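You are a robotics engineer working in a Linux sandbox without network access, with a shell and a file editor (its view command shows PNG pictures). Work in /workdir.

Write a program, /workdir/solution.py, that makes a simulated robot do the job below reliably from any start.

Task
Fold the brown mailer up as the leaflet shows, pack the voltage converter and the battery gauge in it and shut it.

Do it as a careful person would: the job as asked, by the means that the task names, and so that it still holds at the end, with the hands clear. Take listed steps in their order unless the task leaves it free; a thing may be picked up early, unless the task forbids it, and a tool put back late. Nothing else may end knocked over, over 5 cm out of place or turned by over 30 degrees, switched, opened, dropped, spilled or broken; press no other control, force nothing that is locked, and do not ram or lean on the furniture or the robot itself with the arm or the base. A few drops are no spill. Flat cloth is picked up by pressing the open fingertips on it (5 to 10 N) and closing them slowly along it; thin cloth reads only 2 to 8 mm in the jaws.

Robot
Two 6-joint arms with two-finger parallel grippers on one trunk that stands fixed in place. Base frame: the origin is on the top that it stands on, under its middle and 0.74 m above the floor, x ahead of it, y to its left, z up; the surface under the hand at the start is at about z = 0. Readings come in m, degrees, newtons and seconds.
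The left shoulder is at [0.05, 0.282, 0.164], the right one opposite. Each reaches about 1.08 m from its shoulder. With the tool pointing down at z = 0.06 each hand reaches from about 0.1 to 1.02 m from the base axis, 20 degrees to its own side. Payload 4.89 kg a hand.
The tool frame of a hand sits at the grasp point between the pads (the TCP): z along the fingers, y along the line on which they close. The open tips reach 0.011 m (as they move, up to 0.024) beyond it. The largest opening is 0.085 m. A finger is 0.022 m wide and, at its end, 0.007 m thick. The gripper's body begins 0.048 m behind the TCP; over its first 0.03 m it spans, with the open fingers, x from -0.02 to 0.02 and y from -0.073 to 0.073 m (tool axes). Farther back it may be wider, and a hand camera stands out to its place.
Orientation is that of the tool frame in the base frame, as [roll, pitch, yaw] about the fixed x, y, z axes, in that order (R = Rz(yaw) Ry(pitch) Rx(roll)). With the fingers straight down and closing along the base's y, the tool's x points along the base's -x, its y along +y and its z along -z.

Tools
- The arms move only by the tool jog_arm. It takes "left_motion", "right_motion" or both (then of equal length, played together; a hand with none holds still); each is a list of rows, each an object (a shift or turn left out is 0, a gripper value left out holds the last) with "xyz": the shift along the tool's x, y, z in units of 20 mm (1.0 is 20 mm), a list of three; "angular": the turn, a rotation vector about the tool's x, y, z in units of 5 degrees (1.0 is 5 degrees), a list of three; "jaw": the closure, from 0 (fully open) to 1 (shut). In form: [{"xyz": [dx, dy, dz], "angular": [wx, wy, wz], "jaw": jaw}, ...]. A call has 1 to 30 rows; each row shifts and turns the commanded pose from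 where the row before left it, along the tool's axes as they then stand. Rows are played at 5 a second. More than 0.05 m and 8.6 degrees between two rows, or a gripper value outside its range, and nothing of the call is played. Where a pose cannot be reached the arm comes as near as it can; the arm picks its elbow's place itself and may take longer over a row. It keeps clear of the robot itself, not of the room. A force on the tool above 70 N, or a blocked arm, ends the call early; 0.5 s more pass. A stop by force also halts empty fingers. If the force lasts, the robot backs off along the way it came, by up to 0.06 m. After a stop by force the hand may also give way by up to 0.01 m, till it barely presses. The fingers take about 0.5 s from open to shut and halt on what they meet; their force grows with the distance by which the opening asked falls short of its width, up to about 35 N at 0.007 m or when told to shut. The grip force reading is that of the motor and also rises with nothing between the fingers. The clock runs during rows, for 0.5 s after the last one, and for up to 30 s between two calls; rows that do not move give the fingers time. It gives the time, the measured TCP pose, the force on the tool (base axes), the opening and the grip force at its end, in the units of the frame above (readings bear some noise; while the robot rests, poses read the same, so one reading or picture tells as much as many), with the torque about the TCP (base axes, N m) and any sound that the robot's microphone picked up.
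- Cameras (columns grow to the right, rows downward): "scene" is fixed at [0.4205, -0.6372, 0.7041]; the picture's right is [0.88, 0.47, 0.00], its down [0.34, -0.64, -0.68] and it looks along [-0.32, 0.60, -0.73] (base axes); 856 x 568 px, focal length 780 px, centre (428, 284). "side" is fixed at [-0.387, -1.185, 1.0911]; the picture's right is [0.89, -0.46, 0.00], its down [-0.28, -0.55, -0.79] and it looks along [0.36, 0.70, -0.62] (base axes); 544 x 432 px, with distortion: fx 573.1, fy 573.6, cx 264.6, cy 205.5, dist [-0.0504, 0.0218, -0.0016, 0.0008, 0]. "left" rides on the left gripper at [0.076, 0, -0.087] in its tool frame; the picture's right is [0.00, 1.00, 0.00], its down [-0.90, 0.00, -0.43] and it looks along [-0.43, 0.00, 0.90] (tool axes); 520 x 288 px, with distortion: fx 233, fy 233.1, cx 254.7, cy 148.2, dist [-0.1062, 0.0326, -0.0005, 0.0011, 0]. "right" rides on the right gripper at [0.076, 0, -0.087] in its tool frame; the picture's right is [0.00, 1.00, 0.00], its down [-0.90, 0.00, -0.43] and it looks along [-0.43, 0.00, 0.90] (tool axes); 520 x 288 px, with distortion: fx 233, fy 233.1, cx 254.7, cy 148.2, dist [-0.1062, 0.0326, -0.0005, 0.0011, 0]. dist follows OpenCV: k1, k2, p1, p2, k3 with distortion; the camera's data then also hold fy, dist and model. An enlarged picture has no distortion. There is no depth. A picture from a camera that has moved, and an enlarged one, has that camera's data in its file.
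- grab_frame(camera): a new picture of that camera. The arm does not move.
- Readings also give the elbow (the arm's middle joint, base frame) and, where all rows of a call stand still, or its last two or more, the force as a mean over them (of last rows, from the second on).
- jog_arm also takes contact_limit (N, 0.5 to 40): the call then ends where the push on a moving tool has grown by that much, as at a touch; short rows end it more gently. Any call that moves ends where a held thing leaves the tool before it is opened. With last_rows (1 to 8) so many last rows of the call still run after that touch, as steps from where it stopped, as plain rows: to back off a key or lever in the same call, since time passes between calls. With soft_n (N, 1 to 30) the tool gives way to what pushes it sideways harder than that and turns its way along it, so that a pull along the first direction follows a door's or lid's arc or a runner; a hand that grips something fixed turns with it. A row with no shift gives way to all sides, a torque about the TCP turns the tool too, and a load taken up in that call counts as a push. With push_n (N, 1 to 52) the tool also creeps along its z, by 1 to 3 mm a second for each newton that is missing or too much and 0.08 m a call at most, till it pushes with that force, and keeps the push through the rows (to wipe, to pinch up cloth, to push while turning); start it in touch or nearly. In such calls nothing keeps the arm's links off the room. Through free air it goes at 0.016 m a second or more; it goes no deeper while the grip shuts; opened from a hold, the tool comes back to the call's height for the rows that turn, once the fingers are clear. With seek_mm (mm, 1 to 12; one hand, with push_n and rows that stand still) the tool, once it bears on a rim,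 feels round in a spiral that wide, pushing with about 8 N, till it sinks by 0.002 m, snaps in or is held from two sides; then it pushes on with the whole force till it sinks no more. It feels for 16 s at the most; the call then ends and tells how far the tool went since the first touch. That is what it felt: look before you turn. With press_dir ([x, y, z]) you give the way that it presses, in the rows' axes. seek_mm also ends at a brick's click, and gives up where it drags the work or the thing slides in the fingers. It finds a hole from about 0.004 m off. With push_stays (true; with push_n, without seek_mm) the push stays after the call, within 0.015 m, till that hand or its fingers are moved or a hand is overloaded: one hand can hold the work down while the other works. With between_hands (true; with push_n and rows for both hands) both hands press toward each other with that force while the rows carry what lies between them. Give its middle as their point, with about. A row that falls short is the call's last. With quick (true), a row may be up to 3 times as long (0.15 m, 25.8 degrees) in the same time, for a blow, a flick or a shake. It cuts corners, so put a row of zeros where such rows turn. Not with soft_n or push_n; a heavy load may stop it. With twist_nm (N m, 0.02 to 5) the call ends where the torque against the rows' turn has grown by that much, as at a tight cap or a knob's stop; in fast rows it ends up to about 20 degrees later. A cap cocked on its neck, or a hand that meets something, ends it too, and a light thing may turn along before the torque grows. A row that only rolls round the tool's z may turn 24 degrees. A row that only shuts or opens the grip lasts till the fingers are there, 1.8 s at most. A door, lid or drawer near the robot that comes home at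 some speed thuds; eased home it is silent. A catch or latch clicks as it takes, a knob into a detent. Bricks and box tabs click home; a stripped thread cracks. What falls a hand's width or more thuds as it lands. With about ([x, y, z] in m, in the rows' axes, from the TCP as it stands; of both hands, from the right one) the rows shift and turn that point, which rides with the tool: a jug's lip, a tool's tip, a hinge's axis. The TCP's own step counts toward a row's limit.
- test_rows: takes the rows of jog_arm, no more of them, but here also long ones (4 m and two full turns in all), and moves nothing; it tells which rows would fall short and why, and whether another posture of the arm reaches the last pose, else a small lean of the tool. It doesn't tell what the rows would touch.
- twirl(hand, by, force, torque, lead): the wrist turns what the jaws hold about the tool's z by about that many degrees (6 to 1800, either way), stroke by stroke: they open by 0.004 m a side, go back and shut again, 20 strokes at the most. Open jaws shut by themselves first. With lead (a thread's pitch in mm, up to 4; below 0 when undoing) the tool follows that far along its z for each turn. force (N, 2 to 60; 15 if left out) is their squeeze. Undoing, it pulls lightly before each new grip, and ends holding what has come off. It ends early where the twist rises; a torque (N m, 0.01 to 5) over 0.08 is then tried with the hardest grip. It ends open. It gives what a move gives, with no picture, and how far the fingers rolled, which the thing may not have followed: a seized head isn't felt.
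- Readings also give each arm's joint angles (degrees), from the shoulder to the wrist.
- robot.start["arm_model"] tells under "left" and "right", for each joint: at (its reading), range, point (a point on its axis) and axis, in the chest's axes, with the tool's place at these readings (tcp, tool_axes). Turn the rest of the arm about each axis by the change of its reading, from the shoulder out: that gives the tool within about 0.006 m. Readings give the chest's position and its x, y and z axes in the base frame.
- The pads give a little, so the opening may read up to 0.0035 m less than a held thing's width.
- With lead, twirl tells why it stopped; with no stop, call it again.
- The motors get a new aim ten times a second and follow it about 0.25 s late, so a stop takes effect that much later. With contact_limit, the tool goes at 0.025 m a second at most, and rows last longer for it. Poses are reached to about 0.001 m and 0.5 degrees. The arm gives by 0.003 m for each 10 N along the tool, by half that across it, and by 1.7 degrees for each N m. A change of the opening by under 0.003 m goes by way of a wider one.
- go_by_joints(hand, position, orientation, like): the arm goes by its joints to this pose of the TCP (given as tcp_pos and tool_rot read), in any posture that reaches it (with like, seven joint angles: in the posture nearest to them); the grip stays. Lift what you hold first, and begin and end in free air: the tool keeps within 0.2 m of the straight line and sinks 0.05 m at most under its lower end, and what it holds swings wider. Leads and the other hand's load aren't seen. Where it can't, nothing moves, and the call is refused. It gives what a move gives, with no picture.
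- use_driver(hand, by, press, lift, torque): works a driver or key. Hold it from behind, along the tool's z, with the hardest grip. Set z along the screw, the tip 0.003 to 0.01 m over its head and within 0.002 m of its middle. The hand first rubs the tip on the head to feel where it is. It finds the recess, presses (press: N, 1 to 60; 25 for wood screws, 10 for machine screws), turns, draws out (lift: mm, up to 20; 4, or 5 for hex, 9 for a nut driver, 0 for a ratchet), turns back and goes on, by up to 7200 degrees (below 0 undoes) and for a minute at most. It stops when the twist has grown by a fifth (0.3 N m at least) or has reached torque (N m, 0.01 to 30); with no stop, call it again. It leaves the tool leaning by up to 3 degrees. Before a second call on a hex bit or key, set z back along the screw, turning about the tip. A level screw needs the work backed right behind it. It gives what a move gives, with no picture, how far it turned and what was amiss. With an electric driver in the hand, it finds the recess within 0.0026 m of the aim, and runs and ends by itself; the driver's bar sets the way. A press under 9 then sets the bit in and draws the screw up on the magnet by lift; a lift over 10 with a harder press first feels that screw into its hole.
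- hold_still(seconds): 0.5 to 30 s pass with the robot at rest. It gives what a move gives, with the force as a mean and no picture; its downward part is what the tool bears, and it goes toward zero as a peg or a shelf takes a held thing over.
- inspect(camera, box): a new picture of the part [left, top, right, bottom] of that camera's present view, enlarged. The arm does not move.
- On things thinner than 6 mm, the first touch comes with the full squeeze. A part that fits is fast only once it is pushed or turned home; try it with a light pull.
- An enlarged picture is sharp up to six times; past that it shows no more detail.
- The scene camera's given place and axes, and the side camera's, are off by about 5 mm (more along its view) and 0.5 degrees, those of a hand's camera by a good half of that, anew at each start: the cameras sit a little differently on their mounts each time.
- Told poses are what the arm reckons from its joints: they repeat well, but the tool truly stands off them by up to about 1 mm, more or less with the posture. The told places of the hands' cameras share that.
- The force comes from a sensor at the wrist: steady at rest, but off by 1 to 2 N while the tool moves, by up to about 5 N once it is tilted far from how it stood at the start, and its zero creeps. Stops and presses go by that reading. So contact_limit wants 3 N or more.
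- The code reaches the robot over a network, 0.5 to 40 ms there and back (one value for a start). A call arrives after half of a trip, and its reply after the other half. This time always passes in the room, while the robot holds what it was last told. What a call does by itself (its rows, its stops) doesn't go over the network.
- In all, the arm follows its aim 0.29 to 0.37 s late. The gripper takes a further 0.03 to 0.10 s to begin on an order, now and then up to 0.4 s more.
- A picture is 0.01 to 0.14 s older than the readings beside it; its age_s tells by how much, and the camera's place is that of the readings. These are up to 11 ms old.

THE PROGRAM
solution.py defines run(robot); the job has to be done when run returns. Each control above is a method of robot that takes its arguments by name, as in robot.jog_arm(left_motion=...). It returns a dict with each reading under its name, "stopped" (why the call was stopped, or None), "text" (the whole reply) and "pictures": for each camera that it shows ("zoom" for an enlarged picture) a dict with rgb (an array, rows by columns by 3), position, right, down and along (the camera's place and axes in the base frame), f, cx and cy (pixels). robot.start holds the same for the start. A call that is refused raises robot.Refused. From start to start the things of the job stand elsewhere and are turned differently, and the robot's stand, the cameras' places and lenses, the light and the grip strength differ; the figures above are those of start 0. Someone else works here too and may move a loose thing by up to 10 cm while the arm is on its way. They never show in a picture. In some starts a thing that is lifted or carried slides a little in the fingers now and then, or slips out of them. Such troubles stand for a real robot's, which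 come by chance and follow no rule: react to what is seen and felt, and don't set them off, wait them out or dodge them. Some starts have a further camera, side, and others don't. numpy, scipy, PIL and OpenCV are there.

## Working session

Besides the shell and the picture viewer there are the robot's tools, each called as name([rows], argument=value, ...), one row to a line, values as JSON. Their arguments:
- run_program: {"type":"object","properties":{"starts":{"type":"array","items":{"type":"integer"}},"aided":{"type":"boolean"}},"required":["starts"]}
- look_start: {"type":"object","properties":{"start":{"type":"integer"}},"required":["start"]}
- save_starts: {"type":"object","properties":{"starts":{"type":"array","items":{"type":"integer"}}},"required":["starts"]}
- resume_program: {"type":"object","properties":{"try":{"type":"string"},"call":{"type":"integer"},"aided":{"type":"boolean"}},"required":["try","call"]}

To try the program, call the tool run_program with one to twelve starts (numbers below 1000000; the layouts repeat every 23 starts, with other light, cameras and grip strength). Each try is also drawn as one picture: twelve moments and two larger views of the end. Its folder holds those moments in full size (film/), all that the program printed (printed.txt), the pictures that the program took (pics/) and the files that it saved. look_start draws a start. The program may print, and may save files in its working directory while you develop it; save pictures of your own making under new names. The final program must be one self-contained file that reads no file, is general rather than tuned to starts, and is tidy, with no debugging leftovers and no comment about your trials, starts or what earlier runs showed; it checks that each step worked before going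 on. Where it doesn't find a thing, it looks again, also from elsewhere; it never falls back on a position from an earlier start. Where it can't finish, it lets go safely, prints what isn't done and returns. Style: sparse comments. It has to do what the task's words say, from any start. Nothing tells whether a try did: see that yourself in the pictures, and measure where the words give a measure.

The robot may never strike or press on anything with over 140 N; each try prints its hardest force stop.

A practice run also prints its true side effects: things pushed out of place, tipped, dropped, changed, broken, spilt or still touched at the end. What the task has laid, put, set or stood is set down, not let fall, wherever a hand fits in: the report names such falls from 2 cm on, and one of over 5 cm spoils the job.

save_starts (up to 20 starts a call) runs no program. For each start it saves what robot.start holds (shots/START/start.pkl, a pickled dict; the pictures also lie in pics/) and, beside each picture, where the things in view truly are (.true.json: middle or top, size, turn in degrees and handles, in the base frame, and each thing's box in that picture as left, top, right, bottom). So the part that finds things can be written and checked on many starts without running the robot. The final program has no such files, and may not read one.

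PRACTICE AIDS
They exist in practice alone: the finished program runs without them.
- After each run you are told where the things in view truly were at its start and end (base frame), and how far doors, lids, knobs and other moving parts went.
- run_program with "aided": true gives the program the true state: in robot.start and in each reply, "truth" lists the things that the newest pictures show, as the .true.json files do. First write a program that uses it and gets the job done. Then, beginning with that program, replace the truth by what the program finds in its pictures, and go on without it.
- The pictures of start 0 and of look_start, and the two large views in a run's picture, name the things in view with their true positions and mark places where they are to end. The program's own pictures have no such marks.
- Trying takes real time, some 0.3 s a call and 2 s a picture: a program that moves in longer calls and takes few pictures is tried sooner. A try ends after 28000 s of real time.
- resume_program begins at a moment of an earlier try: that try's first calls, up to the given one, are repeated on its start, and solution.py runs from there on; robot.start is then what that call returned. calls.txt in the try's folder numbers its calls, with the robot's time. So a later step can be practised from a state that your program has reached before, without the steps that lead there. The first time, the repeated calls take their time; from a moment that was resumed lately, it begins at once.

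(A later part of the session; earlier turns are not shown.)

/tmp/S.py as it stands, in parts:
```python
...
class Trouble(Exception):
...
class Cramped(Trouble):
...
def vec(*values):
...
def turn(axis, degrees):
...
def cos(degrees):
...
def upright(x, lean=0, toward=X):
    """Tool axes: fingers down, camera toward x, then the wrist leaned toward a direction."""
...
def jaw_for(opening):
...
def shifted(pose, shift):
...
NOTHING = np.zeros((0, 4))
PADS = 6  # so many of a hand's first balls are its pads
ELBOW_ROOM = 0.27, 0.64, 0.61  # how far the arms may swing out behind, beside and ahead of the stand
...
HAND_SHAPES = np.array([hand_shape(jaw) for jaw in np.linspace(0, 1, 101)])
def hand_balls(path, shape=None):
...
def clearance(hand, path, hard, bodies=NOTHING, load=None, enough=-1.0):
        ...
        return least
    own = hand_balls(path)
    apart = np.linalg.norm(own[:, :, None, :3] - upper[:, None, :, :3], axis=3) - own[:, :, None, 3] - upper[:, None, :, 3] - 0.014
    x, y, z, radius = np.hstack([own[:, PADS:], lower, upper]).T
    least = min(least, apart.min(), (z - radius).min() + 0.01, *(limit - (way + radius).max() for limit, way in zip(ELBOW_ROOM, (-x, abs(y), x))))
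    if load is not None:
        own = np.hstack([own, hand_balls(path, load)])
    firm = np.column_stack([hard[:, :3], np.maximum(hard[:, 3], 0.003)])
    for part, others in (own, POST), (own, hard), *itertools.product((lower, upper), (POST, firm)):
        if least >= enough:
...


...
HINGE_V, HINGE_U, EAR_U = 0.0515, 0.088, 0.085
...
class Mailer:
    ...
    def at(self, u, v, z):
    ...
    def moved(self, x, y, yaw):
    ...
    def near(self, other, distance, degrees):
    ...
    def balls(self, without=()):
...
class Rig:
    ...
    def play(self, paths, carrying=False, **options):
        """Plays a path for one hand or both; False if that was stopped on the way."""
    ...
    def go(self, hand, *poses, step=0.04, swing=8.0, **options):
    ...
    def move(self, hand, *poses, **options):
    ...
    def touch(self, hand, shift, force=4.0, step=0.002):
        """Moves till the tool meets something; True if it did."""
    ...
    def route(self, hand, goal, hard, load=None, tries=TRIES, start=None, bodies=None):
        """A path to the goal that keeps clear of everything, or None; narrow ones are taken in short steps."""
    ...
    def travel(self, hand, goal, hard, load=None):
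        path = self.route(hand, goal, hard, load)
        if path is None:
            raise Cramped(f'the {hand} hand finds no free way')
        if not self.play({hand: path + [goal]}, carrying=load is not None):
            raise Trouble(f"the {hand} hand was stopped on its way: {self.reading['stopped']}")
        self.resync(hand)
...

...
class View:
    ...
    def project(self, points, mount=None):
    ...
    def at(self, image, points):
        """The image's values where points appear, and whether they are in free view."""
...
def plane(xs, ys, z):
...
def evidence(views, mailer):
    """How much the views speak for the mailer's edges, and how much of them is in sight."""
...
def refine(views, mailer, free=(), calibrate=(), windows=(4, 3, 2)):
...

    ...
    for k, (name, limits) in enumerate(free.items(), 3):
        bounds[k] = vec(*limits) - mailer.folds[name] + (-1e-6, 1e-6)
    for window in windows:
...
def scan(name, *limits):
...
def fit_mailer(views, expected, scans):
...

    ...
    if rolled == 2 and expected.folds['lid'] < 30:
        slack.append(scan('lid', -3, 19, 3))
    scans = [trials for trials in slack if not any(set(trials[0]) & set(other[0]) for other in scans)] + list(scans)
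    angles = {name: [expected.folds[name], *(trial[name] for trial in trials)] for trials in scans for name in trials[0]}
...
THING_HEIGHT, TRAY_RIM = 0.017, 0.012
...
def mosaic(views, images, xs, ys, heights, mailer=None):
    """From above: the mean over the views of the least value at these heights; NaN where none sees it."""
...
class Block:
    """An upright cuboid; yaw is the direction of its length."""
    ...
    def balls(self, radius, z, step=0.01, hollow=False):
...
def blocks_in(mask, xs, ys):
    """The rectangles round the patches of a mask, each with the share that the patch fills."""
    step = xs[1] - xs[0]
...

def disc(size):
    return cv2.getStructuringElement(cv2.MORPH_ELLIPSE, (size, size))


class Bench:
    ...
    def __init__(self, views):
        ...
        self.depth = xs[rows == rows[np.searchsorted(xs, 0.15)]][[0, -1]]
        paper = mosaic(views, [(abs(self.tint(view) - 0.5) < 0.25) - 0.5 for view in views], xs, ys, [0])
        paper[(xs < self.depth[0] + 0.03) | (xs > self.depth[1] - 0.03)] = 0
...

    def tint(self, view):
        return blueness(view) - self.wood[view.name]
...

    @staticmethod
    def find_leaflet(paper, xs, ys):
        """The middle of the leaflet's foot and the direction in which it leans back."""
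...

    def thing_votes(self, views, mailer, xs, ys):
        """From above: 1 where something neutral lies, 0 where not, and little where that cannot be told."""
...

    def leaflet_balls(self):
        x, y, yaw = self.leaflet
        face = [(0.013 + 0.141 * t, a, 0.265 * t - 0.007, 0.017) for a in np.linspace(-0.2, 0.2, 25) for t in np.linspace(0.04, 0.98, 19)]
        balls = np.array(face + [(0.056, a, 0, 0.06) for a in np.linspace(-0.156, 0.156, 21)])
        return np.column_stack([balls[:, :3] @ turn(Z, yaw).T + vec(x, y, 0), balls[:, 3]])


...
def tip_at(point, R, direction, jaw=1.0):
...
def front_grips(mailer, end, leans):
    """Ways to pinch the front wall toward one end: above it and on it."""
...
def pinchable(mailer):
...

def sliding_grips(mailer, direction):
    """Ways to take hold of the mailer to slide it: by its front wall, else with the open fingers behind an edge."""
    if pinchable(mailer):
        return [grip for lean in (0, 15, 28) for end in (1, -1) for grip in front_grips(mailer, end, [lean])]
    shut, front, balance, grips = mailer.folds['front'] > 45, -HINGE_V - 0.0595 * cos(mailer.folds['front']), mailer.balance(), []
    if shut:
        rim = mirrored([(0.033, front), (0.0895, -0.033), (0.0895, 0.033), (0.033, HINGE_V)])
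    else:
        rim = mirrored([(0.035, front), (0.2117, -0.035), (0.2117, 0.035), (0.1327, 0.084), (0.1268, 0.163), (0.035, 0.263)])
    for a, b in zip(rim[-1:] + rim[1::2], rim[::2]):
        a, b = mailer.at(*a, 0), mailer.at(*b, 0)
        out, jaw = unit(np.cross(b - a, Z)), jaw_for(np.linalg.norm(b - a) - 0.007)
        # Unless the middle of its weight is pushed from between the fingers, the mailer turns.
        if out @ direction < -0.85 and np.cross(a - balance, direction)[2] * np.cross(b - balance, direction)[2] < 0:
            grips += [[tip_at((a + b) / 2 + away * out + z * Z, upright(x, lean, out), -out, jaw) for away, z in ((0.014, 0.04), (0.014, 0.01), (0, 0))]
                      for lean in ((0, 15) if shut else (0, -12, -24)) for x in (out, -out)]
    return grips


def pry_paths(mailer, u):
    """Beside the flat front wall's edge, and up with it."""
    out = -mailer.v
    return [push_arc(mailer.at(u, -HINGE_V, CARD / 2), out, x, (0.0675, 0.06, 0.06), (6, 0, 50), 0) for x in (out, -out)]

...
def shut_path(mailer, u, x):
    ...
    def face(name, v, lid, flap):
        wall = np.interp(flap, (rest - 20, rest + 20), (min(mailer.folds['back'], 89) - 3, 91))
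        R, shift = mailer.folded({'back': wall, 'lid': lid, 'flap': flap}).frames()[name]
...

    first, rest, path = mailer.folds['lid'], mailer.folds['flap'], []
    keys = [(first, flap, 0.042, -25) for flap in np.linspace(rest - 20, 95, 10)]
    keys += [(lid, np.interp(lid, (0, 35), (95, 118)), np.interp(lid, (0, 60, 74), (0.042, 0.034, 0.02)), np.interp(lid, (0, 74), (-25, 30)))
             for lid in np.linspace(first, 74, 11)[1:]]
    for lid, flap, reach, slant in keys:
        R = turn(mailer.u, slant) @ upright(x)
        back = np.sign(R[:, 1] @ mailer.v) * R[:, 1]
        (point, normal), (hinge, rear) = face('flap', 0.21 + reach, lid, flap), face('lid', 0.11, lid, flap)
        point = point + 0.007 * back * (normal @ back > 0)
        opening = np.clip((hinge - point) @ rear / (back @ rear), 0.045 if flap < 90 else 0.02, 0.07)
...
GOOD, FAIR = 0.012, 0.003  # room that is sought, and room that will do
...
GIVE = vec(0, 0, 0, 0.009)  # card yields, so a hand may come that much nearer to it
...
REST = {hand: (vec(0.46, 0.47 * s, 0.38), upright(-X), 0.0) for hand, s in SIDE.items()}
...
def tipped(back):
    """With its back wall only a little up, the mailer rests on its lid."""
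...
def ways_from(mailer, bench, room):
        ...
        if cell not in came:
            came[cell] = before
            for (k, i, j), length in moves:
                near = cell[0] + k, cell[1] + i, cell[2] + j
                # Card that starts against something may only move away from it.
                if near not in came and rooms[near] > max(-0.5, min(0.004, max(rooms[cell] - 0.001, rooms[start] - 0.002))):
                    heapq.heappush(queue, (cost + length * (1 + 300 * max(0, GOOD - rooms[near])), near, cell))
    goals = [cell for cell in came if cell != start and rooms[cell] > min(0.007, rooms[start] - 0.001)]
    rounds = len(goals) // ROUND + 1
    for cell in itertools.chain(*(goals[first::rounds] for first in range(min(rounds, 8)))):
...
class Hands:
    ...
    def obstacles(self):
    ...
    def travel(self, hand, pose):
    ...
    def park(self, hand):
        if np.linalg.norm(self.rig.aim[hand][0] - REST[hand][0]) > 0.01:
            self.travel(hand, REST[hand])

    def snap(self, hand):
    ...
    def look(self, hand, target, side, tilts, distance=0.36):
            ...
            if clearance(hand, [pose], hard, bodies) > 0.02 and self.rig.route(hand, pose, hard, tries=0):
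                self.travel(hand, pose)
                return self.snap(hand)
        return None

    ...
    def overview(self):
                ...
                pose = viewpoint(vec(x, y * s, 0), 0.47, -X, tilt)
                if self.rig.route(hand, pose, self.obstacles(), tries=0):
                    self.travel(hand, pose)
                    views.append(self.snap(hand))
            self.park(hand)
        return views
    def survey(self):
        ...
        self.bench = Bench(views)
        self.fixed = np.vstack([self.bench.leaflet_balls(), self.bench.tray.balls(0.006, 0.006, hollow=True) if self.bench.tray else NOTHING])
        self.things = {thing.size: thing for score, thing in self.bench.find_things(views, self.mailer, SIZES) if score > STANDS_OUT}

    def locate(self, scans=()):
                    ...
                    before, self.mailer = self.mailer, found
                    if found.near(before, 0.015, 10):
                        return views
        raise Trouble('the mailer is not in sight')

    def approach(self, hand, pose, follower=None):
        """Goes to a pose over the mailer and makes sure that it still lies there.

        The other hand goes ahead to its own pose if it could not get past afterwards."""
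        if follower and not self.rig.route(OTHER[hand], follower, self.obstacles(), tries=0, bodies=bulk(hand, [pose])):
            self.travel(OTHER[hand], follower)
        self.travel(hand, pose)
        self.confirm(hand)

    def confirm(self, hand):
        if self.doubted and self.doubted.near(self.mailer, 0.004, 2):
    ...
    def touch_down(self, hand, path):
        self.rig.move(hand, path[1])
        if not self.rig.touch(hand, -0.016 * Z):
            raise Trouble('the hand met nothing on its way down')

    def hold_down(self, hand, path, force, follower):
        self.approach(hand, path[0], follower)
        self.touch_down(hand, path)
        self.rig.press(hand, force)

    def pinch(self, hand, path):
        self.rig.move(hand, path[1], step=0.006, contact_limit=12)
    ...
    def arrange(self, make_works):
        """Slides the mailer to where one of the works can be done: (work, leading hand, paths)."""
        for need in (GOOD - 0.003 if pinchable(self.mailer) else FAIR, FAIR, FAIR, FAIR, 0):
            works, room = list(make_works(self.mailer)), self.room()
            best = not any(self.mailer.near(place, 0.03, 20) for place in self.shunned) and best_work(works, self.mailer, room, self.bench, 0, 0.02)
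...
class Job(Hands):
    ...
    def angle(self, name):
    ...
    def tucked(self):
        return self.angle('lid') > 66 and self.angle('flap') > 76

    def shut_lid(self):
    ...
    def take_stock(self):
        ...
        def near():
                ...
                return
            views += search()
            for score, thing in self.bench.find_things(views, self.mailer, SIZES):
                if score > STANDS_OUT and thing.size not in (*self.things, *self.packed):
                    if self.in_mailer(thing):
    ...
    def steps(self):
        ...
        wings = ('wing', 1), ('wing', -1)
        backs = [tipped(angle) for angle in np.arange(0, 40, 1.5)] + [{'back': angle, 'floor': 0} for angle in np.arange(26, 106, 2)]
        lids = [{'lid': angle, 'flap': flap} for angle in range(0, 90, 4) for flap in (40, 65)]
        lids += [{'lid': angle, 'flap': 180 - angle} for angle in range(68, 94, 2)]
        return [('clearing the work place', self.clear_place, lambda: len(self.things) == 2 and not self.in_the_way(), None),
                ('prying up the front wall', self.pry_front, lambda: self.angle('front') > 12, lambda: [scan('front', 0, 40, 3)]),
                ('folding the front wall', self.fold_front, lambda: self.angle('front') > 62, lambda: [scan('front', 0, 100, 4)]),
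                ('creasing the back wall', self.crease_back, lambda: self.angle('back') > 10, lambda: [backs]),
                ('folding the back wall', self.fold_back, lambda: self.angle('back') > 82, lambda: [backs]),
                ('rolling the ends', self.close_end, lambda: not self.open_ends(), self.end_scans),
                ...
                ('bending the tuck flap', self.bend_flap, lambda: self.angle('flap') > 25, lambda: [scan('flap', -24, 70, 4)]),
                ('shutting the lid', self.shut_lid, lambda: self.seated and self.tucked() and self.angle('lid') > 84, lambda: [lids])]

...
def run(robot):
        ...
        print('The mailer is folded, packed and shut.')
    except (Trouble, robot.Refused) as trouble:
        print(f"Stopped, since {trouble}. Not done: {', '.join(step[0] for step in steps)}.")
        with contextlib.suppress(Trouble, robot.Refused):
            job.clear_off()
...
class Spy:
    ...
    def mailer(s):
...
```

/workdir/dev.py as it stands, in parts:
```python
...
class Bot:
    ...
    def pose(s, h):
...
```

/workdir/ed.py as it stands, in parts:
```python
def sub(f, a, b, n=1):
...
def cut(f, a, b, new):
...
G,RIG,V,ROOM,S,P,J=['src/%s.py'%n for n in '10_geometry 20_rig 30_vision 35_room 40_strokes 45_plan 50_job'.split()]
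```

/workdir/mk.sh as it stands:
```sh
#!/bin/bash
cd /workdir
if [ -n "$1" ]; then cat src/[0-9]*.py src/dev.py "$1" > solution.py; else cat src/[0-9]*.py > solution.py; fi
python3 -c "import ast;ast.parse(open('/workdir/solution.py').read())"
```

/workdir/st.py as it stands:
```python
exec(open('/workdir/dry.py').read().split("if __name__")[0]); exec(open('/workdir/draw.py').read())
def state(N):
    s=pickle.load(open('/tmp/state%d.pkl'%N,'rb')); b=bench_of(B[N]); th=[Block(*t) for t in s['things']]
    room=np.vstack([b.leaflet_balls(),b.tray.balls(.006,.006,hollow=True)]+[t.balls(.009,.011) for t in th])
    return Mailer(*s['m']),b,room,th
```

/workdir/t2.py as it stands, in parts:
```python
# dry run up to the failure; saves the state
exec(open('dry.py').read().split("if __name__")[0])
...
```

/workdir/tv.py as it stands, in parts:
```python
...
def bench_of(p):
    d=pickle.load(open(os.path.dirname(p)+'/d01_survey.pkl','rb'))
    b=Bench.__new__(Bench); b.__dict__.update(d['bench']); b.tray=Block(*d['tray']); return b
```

```bash
cd /workdir; cp -r src old/src_v4; cat > /tmp/fix1.py <<'EOF'
from ed import *
# 1 self clearance
sub(G, """    own = hand_balls(path)
    apart = np.linalg.norm(own[:, :, None, :3] - upper[:, None, :, :3], axis=3) - own[:, :, None, 3] - upper[:, None, :, 3] - 0.014
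    x, y, z, radius = np.hstack([own[:, PADS:], lower, upper]).T
    least = min(least, apart.min(), (z - radius).min() + 0.01, *(limit - (way + radius).max() for limit, way in zip(ELBOW_ROOM, (-x, abs(y), x))))
""", """    own = hand_balls(path)
    # The robot keeps a wide berth of its shoulder, and reckons with open fingers there.
    for fingers, arm, berth in (own, upper, 0.014), (hand_balls(path, HAND_SHAPES[0]), upper[:, :6], 0.024):
        apart = np.linalg.norm(fingers[:, :, None, :3] - arm[:, None, :, :3], axis=3) - fingers[:, :, None, 3] - arm[:, None, :, 3]
        least = min(least, apart.min() - berth)
    x, y, z, radius = np.hstack([own[:, PADS:], lower, upper]).T
    least = min(least, (z - radius).min() + 0.01, *(limit - (way + radius).max() for limit, way in zip(ELBOW_ROOM, (-x, abs(y), x))))
""")
sub(RIG, """        path = self.route(hand, goal, hard, load)
        if path is None:
            raise Cramped(f'the {hand} hand finds no free way')
        if not self.play({hand: path + [goal]}, carrying=load is not None):
            raise""", """        start, path = self.aim[hand], self.route(hand, goal, hard, load)
        if path is None:
            raise Cramped(f'the {hand} hand finds no free way')
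        try:
            arrived = self.play({hand: path + [goal]}, carrying=load is not None)
        except Cramped:
            reached = np.argmin([np.linalg.norm(pose[0] - self.aim[hand][0]) for pose in path])
            self.go(hand, *path[:reached][::-1], start)
            raise
        if not arrived:
            raise""")
sub(J, """        if np.linalg.norm(self.rig.aim[hand][0] - REST[hand][0]) > 0.01:
            self.travel(hand, REST[hand])
""", """        for give in (0, 0, 1, 2):
            with contextlib.suppress(Cramped):
                if np.linalg.norm(self.rig.aim[hand][0] - REST[hand][0]) > 0.01:
                    self.rig.travel(hand, REST[hand], self.obstacles() - give * GIVE)
                return
        raise Trouble(f'the {hand} hand finds no way back')
""")
sub(J, """                self.travel(hand, pose)
                return self.snap(hand)
        return None""", """                with contextlib.suppress(Cramped):
                    self.travel(hand, pose)
                    return self.snap(hand)
        return None""")
sub(J, """                if self.rig.route(hand, pose, self.obstacles(), tries=0):
                    self.travel(hand, pose)
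                    views.append(self.snap(hand))
""", """                with contextlib.suppress(Cramped):
                    if self.rig.route(hand, pose, self.obstacles(), tries=0):
                        self.travel(hand, pose)
                        views.append(self.snap(hand))
""")
sub(J, """    except (Trouble, robot.Refused) as trouble:
        print(f"Stopped, since {trouble}. Not done: {', '.join(step[0] for step in steps)}.")
        with contextlib.suppress(Trouble, robot.Refused):""", """    except Exception as trouble:
        print(f"Stopped: {trouble}. Not done: {', '.join(step[0] for step in steps)}.")
        with contextlib.suppress(Exception):""")
# 2, 3, 5 scans
sub(J, """        backs = [tipped(angle) for angle in np.arange(0, 40, 1.5)] + [{'back': angle, 'floor': 0} for angle in np.arange(26, 106, 2)]
        lids = [{'lid': angle, 'flap': flap} for angle in range(0, 90, 4) for flap in (40, 65)]
        lids += [{'lid': angle, 'flap': 180 - angle} for angle in range(68, 94, 2)]
""", """        backs = [{**tipped(angle), 'front': front} for angle in np.arange(0, 40, 1.5) for front in (70, 76, 82)]
        backs += [{'back': angle, 'floor': 0, 'front': 70} for angle in range(26, 106, 2)]
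        fronts = scan('front', 60, 101, 3)
        lids = [{'lid': angle, 'flap': flap, 'back': back} for angle in range(0, 84, 4) for flap in (40, 52, 65) for back in (83, 87, 91)]
        lids += [{'lid': angle, 'flap': 180 - angle, 'back': 91} for angle in range(68, 94, 2)]
""")
sub(J, "lambda: self.angle('back') > 10, lambda: [backs]),", "lambda: self.angle('back') > 15, lambda: [backs, fronts]),")
sub(J, "lambda: self.angle('back') > 82, lambda: [backs]),", "lambda: self.angle('back') > 82, lambda: [backs, fronts]),")
sub(J, "lambda: self.seated and self.tucked() and self.angle('lid') > 84", "lambda: self.seated and self.angle('lid') > 84")
sub(J, """        return self.angle('lid') > 66 and self.angle('flap') > 76
""", """        return self.angle('lid') > (66 if self.angle('flap') > 76 else 84)
""")
sub(V, """        slack.append(scan('lid', -3, 19, 3))
""", """        slack.append([{'back': back, 'lid': lid} for back in range(81, 92, 2) for lid in range(-2, 20, 3)])
""")
sub(V, "vec(*limits) - mailer.folds[name] + (-1e-6, 1e-6)", "np.clip(vec(*limits) - mailer.folds[name], (-np.inf, 1e-6), (-1e-6, np.inf))")
sub(S, "(min(mailer.folds['back'], 89) - 3, 91))", "(min(mailer.folds['back'], 89) - 3, mailer.folds['back'] if soft else 91))")
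cut(S, "    first, rest, path = mailer.folds['lid']", "        back = np.sign(R[:, 1] @ mailer.v) * R[:, 1]\n        (point", """    first, rest, path = mailer.folds['lid'], mailer.folds['flap'], []
    # A lid that is already bent gives way sooner than the back wall.
    soft = first > 5
    ahead = min(first + 10 * soft, 70)
    keys = [(lid, flap, 0.042) for lid, flap in np.linspace((first, rest - 20), (ahead, 95), 10)]
    keys += [(lid, np.interp(lid, (0, 35), (95, 118)), np.interp(lid, (0, 60, 74), (0.042, 0.034, 0.02))) for lid in np.linspace(ahead, 74, 11)[1:]]
    for lid, flap, reach in keys:
        R = turn(mailer.u, np.interp(lid, (0, 74), (-25, 30))) @ upright(x)
""")
# 6 pushing
cut(S, "def sliding_grips", "def pry_paths", '''def sliding_grips(mailer, direction):
    """Ways to take hold of the mailer to slide it: by its front wall, else with the fingertips behind a wall or an edge."""
    if pinchable(mailer):
        return [grip for lean in (0, 15, 28) for end in (1, -1) for grip in front_grips(mailer, end, [lean])]
    front = -HINGE_V - 0.0595 * cos(mailer.folds['front'])
    if mailer.folds['front'] > 45:
        spots = [(0.0895, 0, X), (-0.0895, 0, -X), (0, HINGE_V, Y), (0, front, -Y)]
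        height, jaw, lever, leans, rolls = 0.02, jaw_for(0.06), 0.03, (0, 15), (0, 180)
    else:
        spots = [(s * u, v, s * X) for s in (1, -1) for u, v in ((0.2117, 0.033), (0.2117, -0.033), (0.1327, 0.084))]
        spots += [(u, v, np.sign(v) * Y) for u in (0, 0.025, -0.025, 0.05, -0.05) for v in (0.263, front)]
        height, jaw, lever, leans, rolls = 0, 1, 0.015, (0, -12, -24), (0, 180, 90, 270)
    grips, balance = [], mailer.balance()
    for u, v, out in spots:
        spot, out = mailer.at(u, v, height), mailer.R @ out
        # Unless the push goes through the middle of its weight, the mailer turns.
        if out @ direction < -0.85 and abs(np.cross(spot - balance, direction)[2]) < lever:
            grips += [[tip_at(spot + away * out + z * Z, upright(turn(Z, roll) @ out, lean, out), -out, jaw) for away, z in ((0.014, 0.05), (0.014, 0.01), (0, 0))]
                      for lean in leans for roll in rolls]
    return grips


''')
sub(J, """            self.touch_down(hand, path)
            self.mailer, start = place, shifted(rig.aim[hand], 0.001 * Z)
            rig.move(hand, start, *[shifted(pose, (start[0] - pose[0])[2] * Z) for pose in (path[2], path[-1])], step=0.006)
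""", """            rig.move(hand, path[1])
            grounded = self.mailer.folds['front'] < 45 and rig.touch(hand, -0.013 * Z)
            self.mailer, level = place, 0.001 + (rig.aim[hand] if grounded else path[2])[0][2]
            rig.move(hand, *[shifted(pose, (level - pose[0][2]) * Z) for pose in (path[1], path[2], path[-1])], step=0.006)
""")
sub(J, """        for need in (GOOD - 0.003 if pinchable(self.mailer) else FAIR, FAIR, FAIR, FAIR, 0):
""", """        fair = FAIR if self.mailer.folds['lid'] < 66 else 0
        for need in (GOOD - 0.003 if pinchable(self.mailer) else fair, fair, fair, fair, 0):
""")
sub(P, """                # Card that starts against something may only move away from it.
                if near not in came and rooms[near] > max(-0.5, min(0.004, max(rooms[cell] - 0.001, rooms[start] - 0.002))):
                    heapq.heappush(queue, (cost + length * (1 + 300 * max(0, GOOD - rooms[near])), near, cell))
    goals = [cell for cell in came if cell != start and rooms[cell] > min(0.007, rooms[start] - 0.001)]
""", """                if near not in came and rooms[near] > least and (pinchable(mailer) or steps < 12):
                    heapq.heappush(queue, (cost + length * (1 + 300 * max(0, GOOD - rooms[near])), near, cell))
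    goals = [cell for cell in came if cell != start and rooms[cell] > min(0.007, rooms[start] - 0.001)]
""")
sub(P, """            came[cell] = before
""", """            came[cell], steps = before, np.linalg.norm(np.subtract(cell, start))
            # Card that starts against something may only move away from it.
            least = max(-0.5 if steps < 6 else -0.002, min(0.004, max(rooms[cell] - 0.001, rooms[start] - 0.002)))
""")
# 7 leaflet and tray
cut(ROOM, "        paper = mosaic(views, [(abs", "    def tint", """        self.grid, self.leaflet, self.tray = (xs, ys), None, None
        self.find_leaflet(views)
        self.find_tray(views)

""")
cut(ROOM, "    @staticmethod\n    def find_leaflet", "    def thing_votes", '''    def find_leaflet(self, views, mailer=None):
        """The middle of the leaflet's foot and the direction in which it leans back; a known one changes only on strong evidence."""
        xs, ys = self.grid
        paper = np.nan_to_num(mosaic(views, [(abs(self.tint(view) - 0.5) < 0.25) - 0.5 for view in views], xs, ys, [0], mailer)).astype('f4')
        paper[(xs < self.depth[0] + 0.03) | (xs > self.depth[1] - 0.03)] = 0
        cells, away, found, known = plane(*[np.arange(-66, 67) * (xs[1] - xs[0])] * 2, 0), plane(xs, ys, 0) - 0.15 * X, [], -np.inf
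        for yaw in np.arange(0, 360, 2.0):
            back, along = np.moveaxis(cells @ turn(Z, yaw)[:, :2], -1, 0)
            sign = np.where((back > 0) & (abs(along) < 0.21), 1, -1) * (abs(back) < 0.02) * (abs(along) < 0.25)
            score = cv2.filter2D(paper, -1, sign.astype('f4'), borderType=cv2.BORDER_CONSTANT)
            score[away @ turn(Z, yaw)[:, 0] < np.maximum(0.15, 0.75 * np.linalg.norm(away, axis=2))] = 0
            i, j = np.unravel_index(score.argmax(), score.shape)
            found.append((score[i, j], xs[i], ys[j], yaw))
            if self.leaflet and yaw == self.leaflet[2]:
                known = score[np.hypot(xs[:, None] - self.leaflet[0], ys - self.leaflet[1]) < 0.01].max()
        if max(found)[0] > max(known, 0) + 150 * bool(self.leaflet):
            self.leaflet = max(found)[1:]

    def find_tray(self, views):
        xs, ys = np.arange(-0.2, 0.5, 0.002), np.arange(-0.44, 0.44, 0.002)
        blue = mosaic(views, [self.tint(view) > 0.95 for view in views], xs, ys, [TRAY_RIM - 0.002]) > 0.5
        blue[(xs < self.depth[0]) | (xs > self.depth[1])] = False
        blue = cv2.morphologyEx(cv2.morphologyEx(blue.astype(np.uint8), cv2.MORPH_OPEN, disc(3)), cv2.MORPH_CLOSE, disc(25))
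        least = vec(*self.tray.size) - 0.012 if self.tray else 0.06
        trays = [block for block, _ in blocks_in(blue, xs, ys) if np.all(vec(*block.size) > least)]
        self.tray = max(trays, key=lambda block: block.width * block.length, default=self.tray)

''')
cut(ROOM, "    def leaflet_balls", "        x, y, yaw = self.leaflet", "    def balls(self):\n")
sub(ROOM, """        return np.column_stack([balls[:, :3] @ turn(Z, yaw).T + vec(x, y, 0), balls[:, 3]])
""", """        leaflet = np.column_stack([balls[:, :3] @ turn(Z, yaw).T + vec(x, y, 0), balls[:, 3]])
        return np.vstack([leaflet, self.tray.balls(0.006, 0.006, hollow=True) if self.tray else NOTHING])
""")
sub(J, "        self.fixed = np.vstack([self.bench.leaflet_balls(), self.bench.tray.balls(0.006, 0.006, hollow=True) if self.bench.tray else NOTHING])\n", "        self.fixed = self.bench.balls()\n")
EOF
cat ed.py; PYTHONPATH=. python3 /tmp/fix1.py && ./mk.sh e0.py && cp solution.py /tmp/S.py && python3 -c "import ast;ast.parse(open('solution.py').read())"; cat dry.py; grep -n "leaflet_balls" *.py src/*.py | grep -v solution
```

```text
def sub(f, a, b, n=1):
    s=open(f).read(); assert a in s, (f, a); open(f,'w').write(s.replace(a,b) if n==0 else s.replace(a,b,n))
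def cut(f, a, b, new):
    s=open(f).read(); i=s.index(a); k=s.index(b,i) if b else len(s); open(f,'w').write(s[:i]+new+s[k:])
G,RIG,V,ROOM,S,P,J=['src/%s.py'%n for n in '10_geometry 20_rig 30_vision 35_room 40_strokes 45_plan 50_job'.split()]
"""offline dry run on the surveyed benches: no pictures, nominal folds"""
import sys, traceback, os
exec(open('/tmp/S.py').read())
from fake import Fake
B=pickle.load(open('benches.pkl','rb'))
L=pickle.load(open('layouts.pkl','rb'))
fit_mailer=lambda v,m,s:m
class Dry(Job):
    def snap(s,hand): return None
    def confirm(s,hand): pass
    def look(s,hand,*a,**k):
        s.snap=lambda h:1; r=Job.look(s,hand,*a,**k)
        if not r: s.out.append('NOLOOK')
        return r
    def locate(s,scans=()): s.look_round(s.mailer.at(0,.02,.05),-s.mailer.v,(40,30,20,8))
    def take_stock(s): pass
    def lock_tab(s,*a): return True
    def pry_front(s):
        _,hand,(press,pry)=s.arrange(pry_works); s.hold_down(OTHER[hand],press,32,pry[0]); s.travel(hand,pry[0]); s.expect({'front':17})
    def pinch(s,hand,path): s.rig.move(hand,path[1]); s.rig.grip(hand,1)
    def slide(s,place,hand,path):
        s.out.append('->%s(%.0f,%.0f,%.0f)'%(hand[0],*place.centre[:2]*100,place.yaw)); s.rig.press=lambda *a:0; Job.slide(s,place,hand,path)
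    def arrange(s,f):
        w,h,p=Job.arrange(s,f); r=w.choose(h,s.mailer,s.room(),s.bench,-1,.02)[0]
        s.out.append('%s%s%.0f%s'%(h[0].upper(),'-0+'[w.end+1],r*1000,''.join('.%d'%[q is k for q in st.paths].index(True) for st,k in zip(w.steps,p)) if len(p)>4 else '')); return w,h,p
    def carry_thing(s,thing,spots,height):
        hand,grip,spot=s.transfer(thing,spots,height); s.travel(hand,grip[0]); b=thing.balls(.009,.01); del s.things[thing.size]
        s.load=np.column_stack([(b[:,:3]-grip[1][0])@grip[1][1],b[:,3]]); s.travel(hand,set_down(grip[1],thing,spot,height)[0]); s.load=None
        if s.in_mailer(spot): s.packed[thing.size]=s.mailer.local(spot.centre)[0]
        s.out.append('[%s (%.0f,%.0f)]'%(hand[0],*spot.centre[:2]*100)); return spot
def dry(n):
    f=Fake(n); j=Dry(f); o=B[n]; j.out=[]; t=time.time()
    for h in SIDE: f.put(h,REST[h])
    j.rig=Rig(f); j.rig.touch=lambda hand,shift,**k: j.rig.go(hand,shifted(j.rig.aim[hand],shift*.5))
    go=j.rig.go; j.rig.go=lambda *a,contact_limit=None,**k: go(*a,**k)
    op=j.rig.opening; j.rig.opening=lambda h: .0095 if j.rig.aim[h][2]==1 and abs(abs(j.mailer.local(j.rig.aim[h][0])[0])-.085)<.006 else op(h)
    j.mailer=Mailer(*o['m']); j.bench=b=Bench.__new__(Bench); b.__dict__.update(o['bench']); b.tray=Block(*o['tray'])
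    j.fixed=np.vstack([b.leaflet_balls(),b.tray.balls(.006,.006,hollow=True)]); j.things={z:Block(L[n][k][:2],L[n][k][3],*z) for z,k in zip(SIZES,('voltage converter','battery gauge'))}
    try:
        for name,step,done,scans in j.steps():
            if os.environ.get('V'): print(n,*j.out,flush=True)
            j.out.append('| '+name.split()[0][:2]+name.split()[-1][:2])
            j.shunned=[]
            while not done():
                try: step()
                except Cramped as e:
                    j.out.append('CRAMPED(%s)'%str(e)[4:20]); j.shunned.append(j.mailer)
                    if len(j.shunned)>2: raise
                j.clear_off()
                if scans: j.locate()
    except Trouble as e: j.out.append('FAIL '+str(e)+' @'+'<'.join(x.name for x in traceback.extract_tb(e.__traceback__)[::-1][1:4]))
    print(n,'(%.0f,%.0f,%.0f)'%(o['m'][0]*100,o['m'][1]*100,o['m'][2]),*j.out,'cpu %.0f t %.0f'%(time.time()-t,f.t),flush=True)
    return j
if __name__=='__main__':
    for n in map(int,sys.argv[1:]): dry(n)
draw.py:7:    for b in bench.leaflet_balls()[::19]: cv2.circle(im, P(b), int(b[3]*S), (0,160,0), -1)
dry.py:38:    j.fixed=np.vstack([b.leaflet_balls(),b.tray.balls(.006,.006,hollow=True)]); j.things={z:Block(L[n][k][:2],L[n][k][3],*z) for z,k in zip(SIZES,('voltage converter','battery gauge'))}
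mkres.py:14:    job.fixed = np.vstack([b.leaflet_balls(), b.tray.balls(.006, .006, hollow=True)])
st.py:4:    room=np.vstack([b.leaflet_balls(),b.tray.balls(.006,.006,hollow=True)]+[t.balls(.009,.011) for t in th])
t6.py:3:t=max(th,key=lambda t:t.size); fixed=np.vstack([b.leaflet_balls(),b.tray.balls(.006,.006,hollow=True)]+[o.balls(.009,.011) for o in th if o is not t])
```

```bash
cd /workdir; export OMP_NUM_THREADS=1; sed -i 's/np.vstack(\[b.leaflet_balls(),b.tray.balls(.006,.006,hollow=True)\])/b.balls()/' dry.py; sed -i 's/np.vstack(\[b.leaflet_balls(), b.tray.balls(.006, .006, hollow=True)\])/b.balls()/' mkres.py; sed -i 's/\[b.leaflet_balls(),b.tray.balls(.006,.006,hollow=True)\]/[b.balls()]/' st.py
sed -i "s/b.tray=Block(\*d\['tray'\]); return b/b.tray=Block(*d['tray']); b.grid=np.arange(-0.35, 0.7, 0.004), np.arange(-0.44, 0.44, 0.004); return b/" tv.py
(python3 t2.py 16 0 > /tmp/dry_a.txt 2>&1 &) 
cat > /tmp/lf.py <<'EOF'
exec(open('tv.py').read())
for run in sys.argv[1:]:
    ps=sorted(glob.glob(run+'/d*_*.pkl')); b=bench_of(ps[0]); out=[]; t=time.time()
    l0=b.leaflet
    for p in ps[1:]:
        if 'confirm' in p: continue
        d,views,prior,truth=load(p)
        if 'stock' in p:
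            tr=b.tray; b.find_tray(views)
            if np.linalg.norm(tr.centre-b.tray.centre)>.008: out.append('TRAY %s %s'%(p[-14:-4],b.tray.centre[:2].round(3)))
        l=b.leaflet; b.find_leaflet(views,truth or prior)
        if l!=b.leaflet: out.append('%s %s'%(os.path.basename(p)[:-4],np.round(b.leaflet,3)))
    print(run,np.round(l0,3),out,'%.0fs'%(time.time()-t),flush=True)
EOF
python3 /tmp/lf.py runs/066_start44 runs/066_start43
```

```text
runs/066_start44 [ -0.15   -0.172 174.   ] ['d07_locate [ -0.026  -0.076 194.   ]', 'd09_locate [ -0.074  -0.024 184.   ]', 'd21_locate [ -0.07   -0.108 184.   ]'] 58s
runs/066_start43 [ -0.102  -0.044 190.   ] [] 36s
```

```bash
cd /workdir; export OMP_NUM_THREADS=1; head -20 runs/066_start44/log.txt; cat > /tmp/v.py <<'EOF'
exec(open('tv.py').read())
ims=[]
b=bench_of('runs/066_start44/x')
for n in ('d03_locate','d05_locate','d07_locate'):
    d,views,prior,truth=load('runs/066_start44/%s.pkl'%n)
    row=[]
    for v in views[:2]:
        im=v.rgb.copy()
        for p in v.project(b.balls()[:475:19,:3]): cv2.circle(im,tuple(int(c) for c in p),2,(255,0,0),-1)
        row.append(im)
    ims.append(np.hstack(row))
cv2.imwrite('/tmp/v.png',np.vstack(ims)[...,::-1])
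EOF
python3 /tmp/v.py
```

```text
[19] t=49 survey err -0.2 -1.1 0.1 agree 0.25 leaf [ -0.15  -0.17 174.  ] [-0.294  0.302] things 2
[19] t=49 prying up the front wall
[19] t=49   plan left 0 room 19 [1, 0] cpu 1
[49] t=138   seen err 0.3 -1.5 0.1  moved -0 -1 0 agree 0.30 | true  | est 
[49] t=138 folding the front wall
[49] t=138   plan left 1 room 14 [128, 3] cpu 2
[71] t=222   seen err -0.4 -2.0 0.3  moved -1 -2 0 agree 0.27 | true  | est 
[71] t=222 creasing the back wall
[71] t=222   slide left [ 0.226  -0.1838] -2.734483205950525
[87] t=280   seen err 1.5 0.7 -0.5  moved 1 1 -1 agree 0.30 | true  | est 
[87] t=280   plan left 1 room 20 [4, 58] cpu 8
[113] t=366   seen err 2.1 0.9 0.2  moved 2 -1 1 agree 0.32 | true  | est 
[113] t=366 folding the back wall
[113] t=366   slide right [ 0.2069 -0.1124] -57.82355357233645
[128] t=418   seen err 0.5 1.1 0.1  moved 2 -0 0 agree 0.34 | true  | est 
[128] t=418   plan left -1 room 14 [0, 20] cpu 13
[153] t=512   seen err 0.1 -1.3 0.4  moved -1 5 -1 agree 0.30 | true front=74 be+=-27 be-=-27 | est be+=-33 be-=-33
[153] t=512 rolling the ends
[153] t=512   slide right [ 0.203  -0.0948] -81.63358110125202
[171] t=570   seen err 1.3 1.0 0.3  moved 1 -0 0 agree 0.27 | true be+=-27 be-=-27 | est be+=-33 be-=-33
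```

View /tmp/v.png

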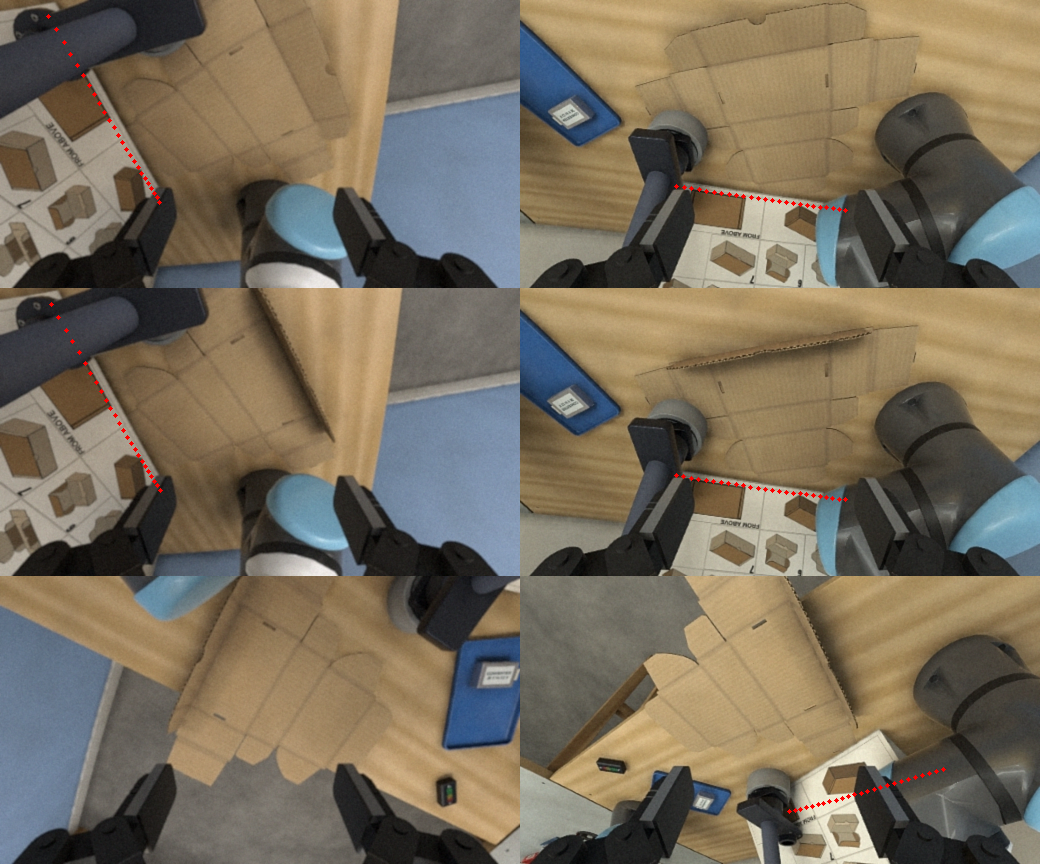

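```bash
cd /workdir; export OMP_NUM_THREADS=1; cat > /tmp/fix2.py <<'EOF'
from ed import *
cut(ROOM, "    def find_leaflet", "        xs, ys = self.grid", '''    def find_leaflet(self, views, mailer=None, doubt=0):
        """The middle of the leaflet's foot and the way it leans back; True if a new place beats the known one by more than doubt."""
''')
sub(ROOM, "[], -np.inf\n        for yaw in np.arange(0, 360, 2.0):", "[], 0\n        for yaw in self.leaflet[2] + np.arange(-36, 37, 2) if self.leaflet else np.arange(0, 360, 2):")
sub(ROOM, """        if max(found)[0] > max(known, 0) + 150 * bool(self.leaflet):
            self.leaflet = max(found)[1:]
""", """        moved = max(found)[0] > known + doubt
        if moved or not self.leaflet:
            self.leaflet = max(found)[1:]
        return moved
""")
sub(ROOM, """        least = vec(*self.tray.size) - 0.012 if self.tray else 0.06
        trays = [block for block, _ in blocks_in(blue, xs, ys) if np.all(vec(*block.size) > least)]
""", """        trays = [block for block in blocks_in(blue, xs, ys) if (np.allclose(block.size, self.tray.size, atol=0.01) if self.tray else block.width > 0.06)]
""")
cut(ROOM, '    """The rectangles round', "\n\ndef disc", '''    """The rectangles round the patches of a mask."""
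    step = xs[1] - xs[0]
    for contour in cv2.findContours(mask.astype(np.uint8), cv2.RETR_EXTERNAL, cv2.CHAIN_APPROX_NONE)[0]:
        (i, j), (a, b), angle = cv2.minAreaRect(contour[..., ::-1].copy())
        yield Block((xs[0] + i * step, ys[0] + j * step), angle + 90 * (b > a), (max(a, b) + 0.5) * step, (min(a, b) + 0.5) * step)
''')
sub(J, """                    if found.near(before, 0.015, 10):
                        return views
        raise Trouble('the mailer is not in sight')
""", '''                    if found.near(before, 0.015, 10):
                        self.watch_bench(views)
                        return views
        raise Trouble('the mailer is not in sight')

    def watch_bench(self, views):
        """Keeps up with a leaflet or a tray that has been moved."""
        if self.bench.find_leaflet(views, self.mailer, doubt=150):
            self.fixed = np.vstack([self.fixed, self.bench.balls()])
            views = views + self.overview()
            self.bench.find_leaflet(views, self.mailer)
        self.bench.find_tray(views)
        self.fixed = self.bench.balls()
''')
sub(J, """            views += search()
""", """            views += search()
            self.watch_bench(views)
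""")
EOF
PYTHONPATH=. python3 /tmp/fix2.py && ./mk.sh e0.py && cp solution.py /tmp/S.py
cat > /tmp/lf.py <<'EOF'
exec(open('tv.py').read())
for run in sys.argv[1:]:
    ps=sorted(glob.glob(run+'/d*_*.pkl')); b=bench_of(ps[0]); out=[]; t=time.time()
    l0=b.leaflet
    for p in ps[1:]:
        if 'confirm' in p: continue
        d,views,prior,truth=load(p)
        tr=b.tray; b.find_tray(views)
        if np.linalg.norm(tr.centre-b.tray.centre)>.006 or abs(tr.length-b.tray.length)>.007: out.append('TRAY %s %s %s'%(os.path.basename(p)[:-4],(b.tray.centre-tr.centre)[:2].round(3),np.round(b.tray.size,3)))
        if b.find_leaflet(views,truth or prior,150): out.append('%s %s'%(os.path.basename(p)[:-4],np.round(b.leaflet,3)))
    print(run,np.round(l0,3),out,'%.0fs'%(time.time()-t),flush=True)
EOF
python3 /tmp/lf.py runs/066_start44 runs/066_start45 runs/066_start47 runs/066_start85 runs/065_start46 runs/065_start41 runs/065_start40; cat /tmp/dry_a.txt
```

```text
runs/066_start44 [ -0.15   -0.172 174.   ] ['TRAY d07_locate [ 0.003 -0.006] [0.187 0.125]', 'd07_locate [ -0.026  -0.076 194.   ]', 'd09_locate [ -0.074  -0.024 184.   ]', 'd21_locate [ -0.07   -0.108 184.   ]', 'TRAY d30_stock [-0.002  0.008] [0.187 0.131]', 'TRAY d39_locate [ 0.005 -0.007] [0.184 0.121]'] 36s
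runs/066_start45 [ -0.122  -0.032 174.   ] ['TRAY d03_locate [ 0.002 -0.006] [0.189 0.126]', 'TRAY d19_locate [-0.002  0.008] [0.192 0.13 ]', 'TRAY d32_locate [ 0.002 -0.007] [0.19  0.124]'] 26s
runs/066_start47 [ -0.07   -0.096 178.   ] ['TRAY d21_locate [-0.003  0.007] [0.192 0.128]'] 22s
runs/066_start85 [0.402 0.092 2.   ] ['d03_locate [ 0.414  0.116 -2.   ]', 'd07_locate [ 0.43  0.16 -8.  ]'] 15s
runs/065_start46 [0.418 0.    2.   ] [] 21s
runs/065_start41 [0.414 0.02  4.   ] ['TRAY d38_stock [-0. -0.] [0.192 0.132]'] 34s
runs/065_start40 [ -0.102   0.052 182.   ] ['d07_locate [ -0.046   0.028 188.   ]', 'TRAY d21_locate [0.002 0.005] [0.182 0.13 ]', 'TRAY d23_locate [ 0.007 -0.008] [0.186 0.131]', 'TRAY d24_stock [-0.012  0.007] [0.191 0.13 ]', 'TRAY d26_locate [ 0.014 -0.008] [0.19 0.13]'] 26s
16 (14,8,-101) | clpl [r (30,-32)] | prwa FAIL the hands find no room to work @arrange<pry_front<dry cpu 23 t 16
0 (15,13,-64) | clpl [l (30,-34)] | prwa L09 | fowa L-10 | crwa ->l(12,10,-74) L-20 | fowa ->r(19,5,-24) R+12 | roen ->l(28,14,81) R-13.4.1.1.0.0.6 ->l(31,-12,101) L+17.0.1.1.0.0.0 | papa ->l(32,-13,116) R06 [r (32,-15)] L05 [r (30,-10)] | bewi L+16 R-16 | befl ->l(30,-5,56) R-14 | shli L+7 R-15 cpu 145 t 1071
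```

```bash
cd /workdir; sed -n 66,84p runs/066_start44/trace.txt | cut -c1-190; head -14 runs/065_start40/log.txt | cut -c1-150; ls shots | head -30; python3 -c "
import json,glob
f=glob.glob('shots/21/pics/*scene*.true.json')+glob.glob('shots/21/*scene*.true.json')
t=json.load(open(f[0])); 
for x in (t if isinstance(t,list) else t['things']): print({k:v for k,v in x.items() if k in('name','centre','size','yaw','top')})
" | grep -v "brown mailer:" | head -30; cat runs/066_start44/printed.txt
```

```text
80 254 j L=3  | l [55.0, -69.0, 99.9] o30.0 F[-0.1, 0.7, -0.7] | box 0.225 -0.185 0.002 -2.0 0 front=79
81 261 j L=30  | l [13.3, 30.4, 274.7] o81.2 F[0.4, -0.1, -0.2] | box 0.225 -0.185 0.002 -2.0 0 front=79
82 262 j L=3  | l [13.5, 29.0, 280.5] o85.3 F[-0.3, 0.2, 0.3] | box 0.225 -0.185 0.002 -2.0 0 front=79
84 268 j L=26  | box 0.225 -0.185 0.002 -2.0 0 front=79
85 274 j R=25  | r [73.8, -21.0, 267.8] o85.3 F[-0.5, -0.5, 1.0] | box 0.225 -0.185 0.002 -2.0 0 front=79
87 280 j R=25  | box 0.225 -0.185 0.002 -2.0 0 front=79
88 290 j R=29  | r [-65.3, 92.2, 60.1] o0.0 F[0.9, 0.1, -0.6] | box 0.225 -0.185 0.002 -2.0 0 front=79
89 296 j L=30  | l [49.8, -72.1, 99.4] o30.0 F[0.1, 0.2, 0.0] | r [-65.2, 92.0, 60.2] o0.0 F[1.1, 0.1, -0.5] | box 0.225 -0.185 0.002 -2.0 0 front=79
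90 297 j L=1  | l [47.6, -71.7, 99.3] o30.0 F[0.8, 0.5, -0.8] | r [-65.3, 92.1, 60.2] o0.0 F[0.6, 0.3, -0.4] | box 0.225 -0.185 0.002 -2.0 0 front=79
92 302 j L=10 contact_l=12  | l [46.4, -60.5, 45.9] o30.0 F[0.8, 0.4, -0.3] | r [-65.3, 92.1, 60.2] o0.0 F[0.8, 0.5, -0.3] | box 0.225 -0.185 0.002 -2.0 0 front=79
93 303 j L=2  | l [47.4, -60.7, 45.7] o2.7 F[0.4, 0.7, 0.2] | r [-66.8, 89.9, 60.2] o0.0 F[0.6, 0.3, -0.5] | box 0.225 -0.184 0.002 -3.0 0 front=78
94 305 j R=4  | l [47.5, -60.7, 45.7] o2.7 F[0.8, 0.7, 0.1] | r [-67.2, 91.5, 60.4] o0.0 F[0.4, 0.4, -0.4] | box 0.225 -0.184 0.002 -3.0 0 front=78
95 306 j R=1  | l [47.4, -60.7, 45.7] o2.7 F[0.6, 0.6, -0.1] | r [-66.7, 90.4, 37.3] o0.0 F[0.3, 0.2, -0.4] | box 0.225 -0.184 0.002 -3.0 0 front=78
96 308 j R=8 contact_l=4.0 STOP | l [47.5, -60.7, 45.7] o2.7 F[0.9, 0.2, 0.2] | r [-66.7, 90.4, 29.0] o0.0 F[0.7, 0.3, 1.3] | box 0.225 -0.184 0.002 -3.0 0 front=78
97 309 j R=6 push_n=25 push_stay=True  | l [47.5, -60.7, 45.8] o2.7 F[0.8, 0.4, 0.1] | r [-67.0, 90.9, 27.8] o0.0 F[-0.1, -6.9, 26.3] | box 0.225 -0.184 0.002 -3.0 0 front=78
98 315 j L=23  | l [46.4, 21.2, 119.4] o2.7 F[2.9, -2.0, -2.0] | r [-66.4, 90.8, 28.0] o0.0 F[0.2, -5.6, 26.3] | box 0.227 -0.161 0.044 -2.0 54 front=79 o-=3 back=54
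99 317 h seconds=2  | l [46.3, 21.3, 119.4] o2.7 F[2.8, -1.6, -2.0] | r [-66.3, 90.9, 27.7] o0.0 F[-0.0, -5.1, 26.4] | box 0.227 -0.161 0.044 -2.0 54 front=79 o-=3 back=54
100 321 j L=15  | l [47.2, -38.7, 81.9] o2.7 F[-0.4, 1.8, -0.2] | r [-67.7, 90.6, 27.5] o0.0 F[-0.1, -5.0, 25.6] | box 0.226 -0.18 0.019 -3.0 20 front=78 o-=3 back=20
101 322 j L=2  | l [47.3, -38.9, 82.1] o30.0 F[0.5, 0.6, 0.2] | r [-67.7, 90.6, 27.5] o0.0 F[-0.4, -4.9, 25.9] | box 0.226 -0.18 0.019 -3.0 20 front=78 o-=3 back=20
[27] t=68 survey err -0.6 -0.3 -0.5 agree 0.26 leaf [ -0.1    0.05 182.  ] [-0.35  0.35] things 2
[27] t=68 clearing the work place
[42] t=103 prying up the front wall
[42] t=103   plan left 0 room 19 [1, 0] cpu 0
[76] t=188   seen err 0.2 -1.1 -0.4  moved -1 -1 -1 agree 0.31 | true  | est 
[76] t=188 folding the front wall
[76] t=188   plan right -1 room 20 [110, 6] cpu 2
[99] t=270   seen err 0.4 -0.3 -0.2  moved -1 -0 -0 agree 0.27 | true  | est 
[99] t=270 creasing the back wall
[99] t=270   slide left [ 0.2643 -0.1716] 31.841020174557144
[115] t=319   seen err 0.7 -0.1 -0.3  moved -0 1 -0 agree 0.28 | true  | est 
[115] t=319   plan left 1 room 19 [0, 56] cpu 7
[140] t=401   seen err 0.8 -0.7 -0.4  moved 1 -1 -0 agree 0.28 | true  | est 
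[140] t=401 folding the back wall
0
1
10
11
12
13
14
15
16
17
18
19
2
20
21
22
3
4
5
6
7
8
9
{'name': 'brown mailer', 'centre': [0.105, -0.155, 0.002], 'size': [0.176, 0.103, 0.003], 'yaw': 107.0}
{'name': 'voltage converter', 'centre': [0.03, 0.184, 0.012], 'size': [0.068, 0.04, 0.016], 'yaw': 119.0}
{'name': 'brown mailer inside', 'top': [0.101, -0.156, 0.003], 'size': [0.132, 0.076], 'yaw': 107.0}
{'name': 'battery gauge', 'centre': [0.243, 0.271, 0.009], 'size': [0.058, 0.032, 0.017], 'yaw': -134.0}
FAIL RuntimeError('the hand met nothing on its way down')
```

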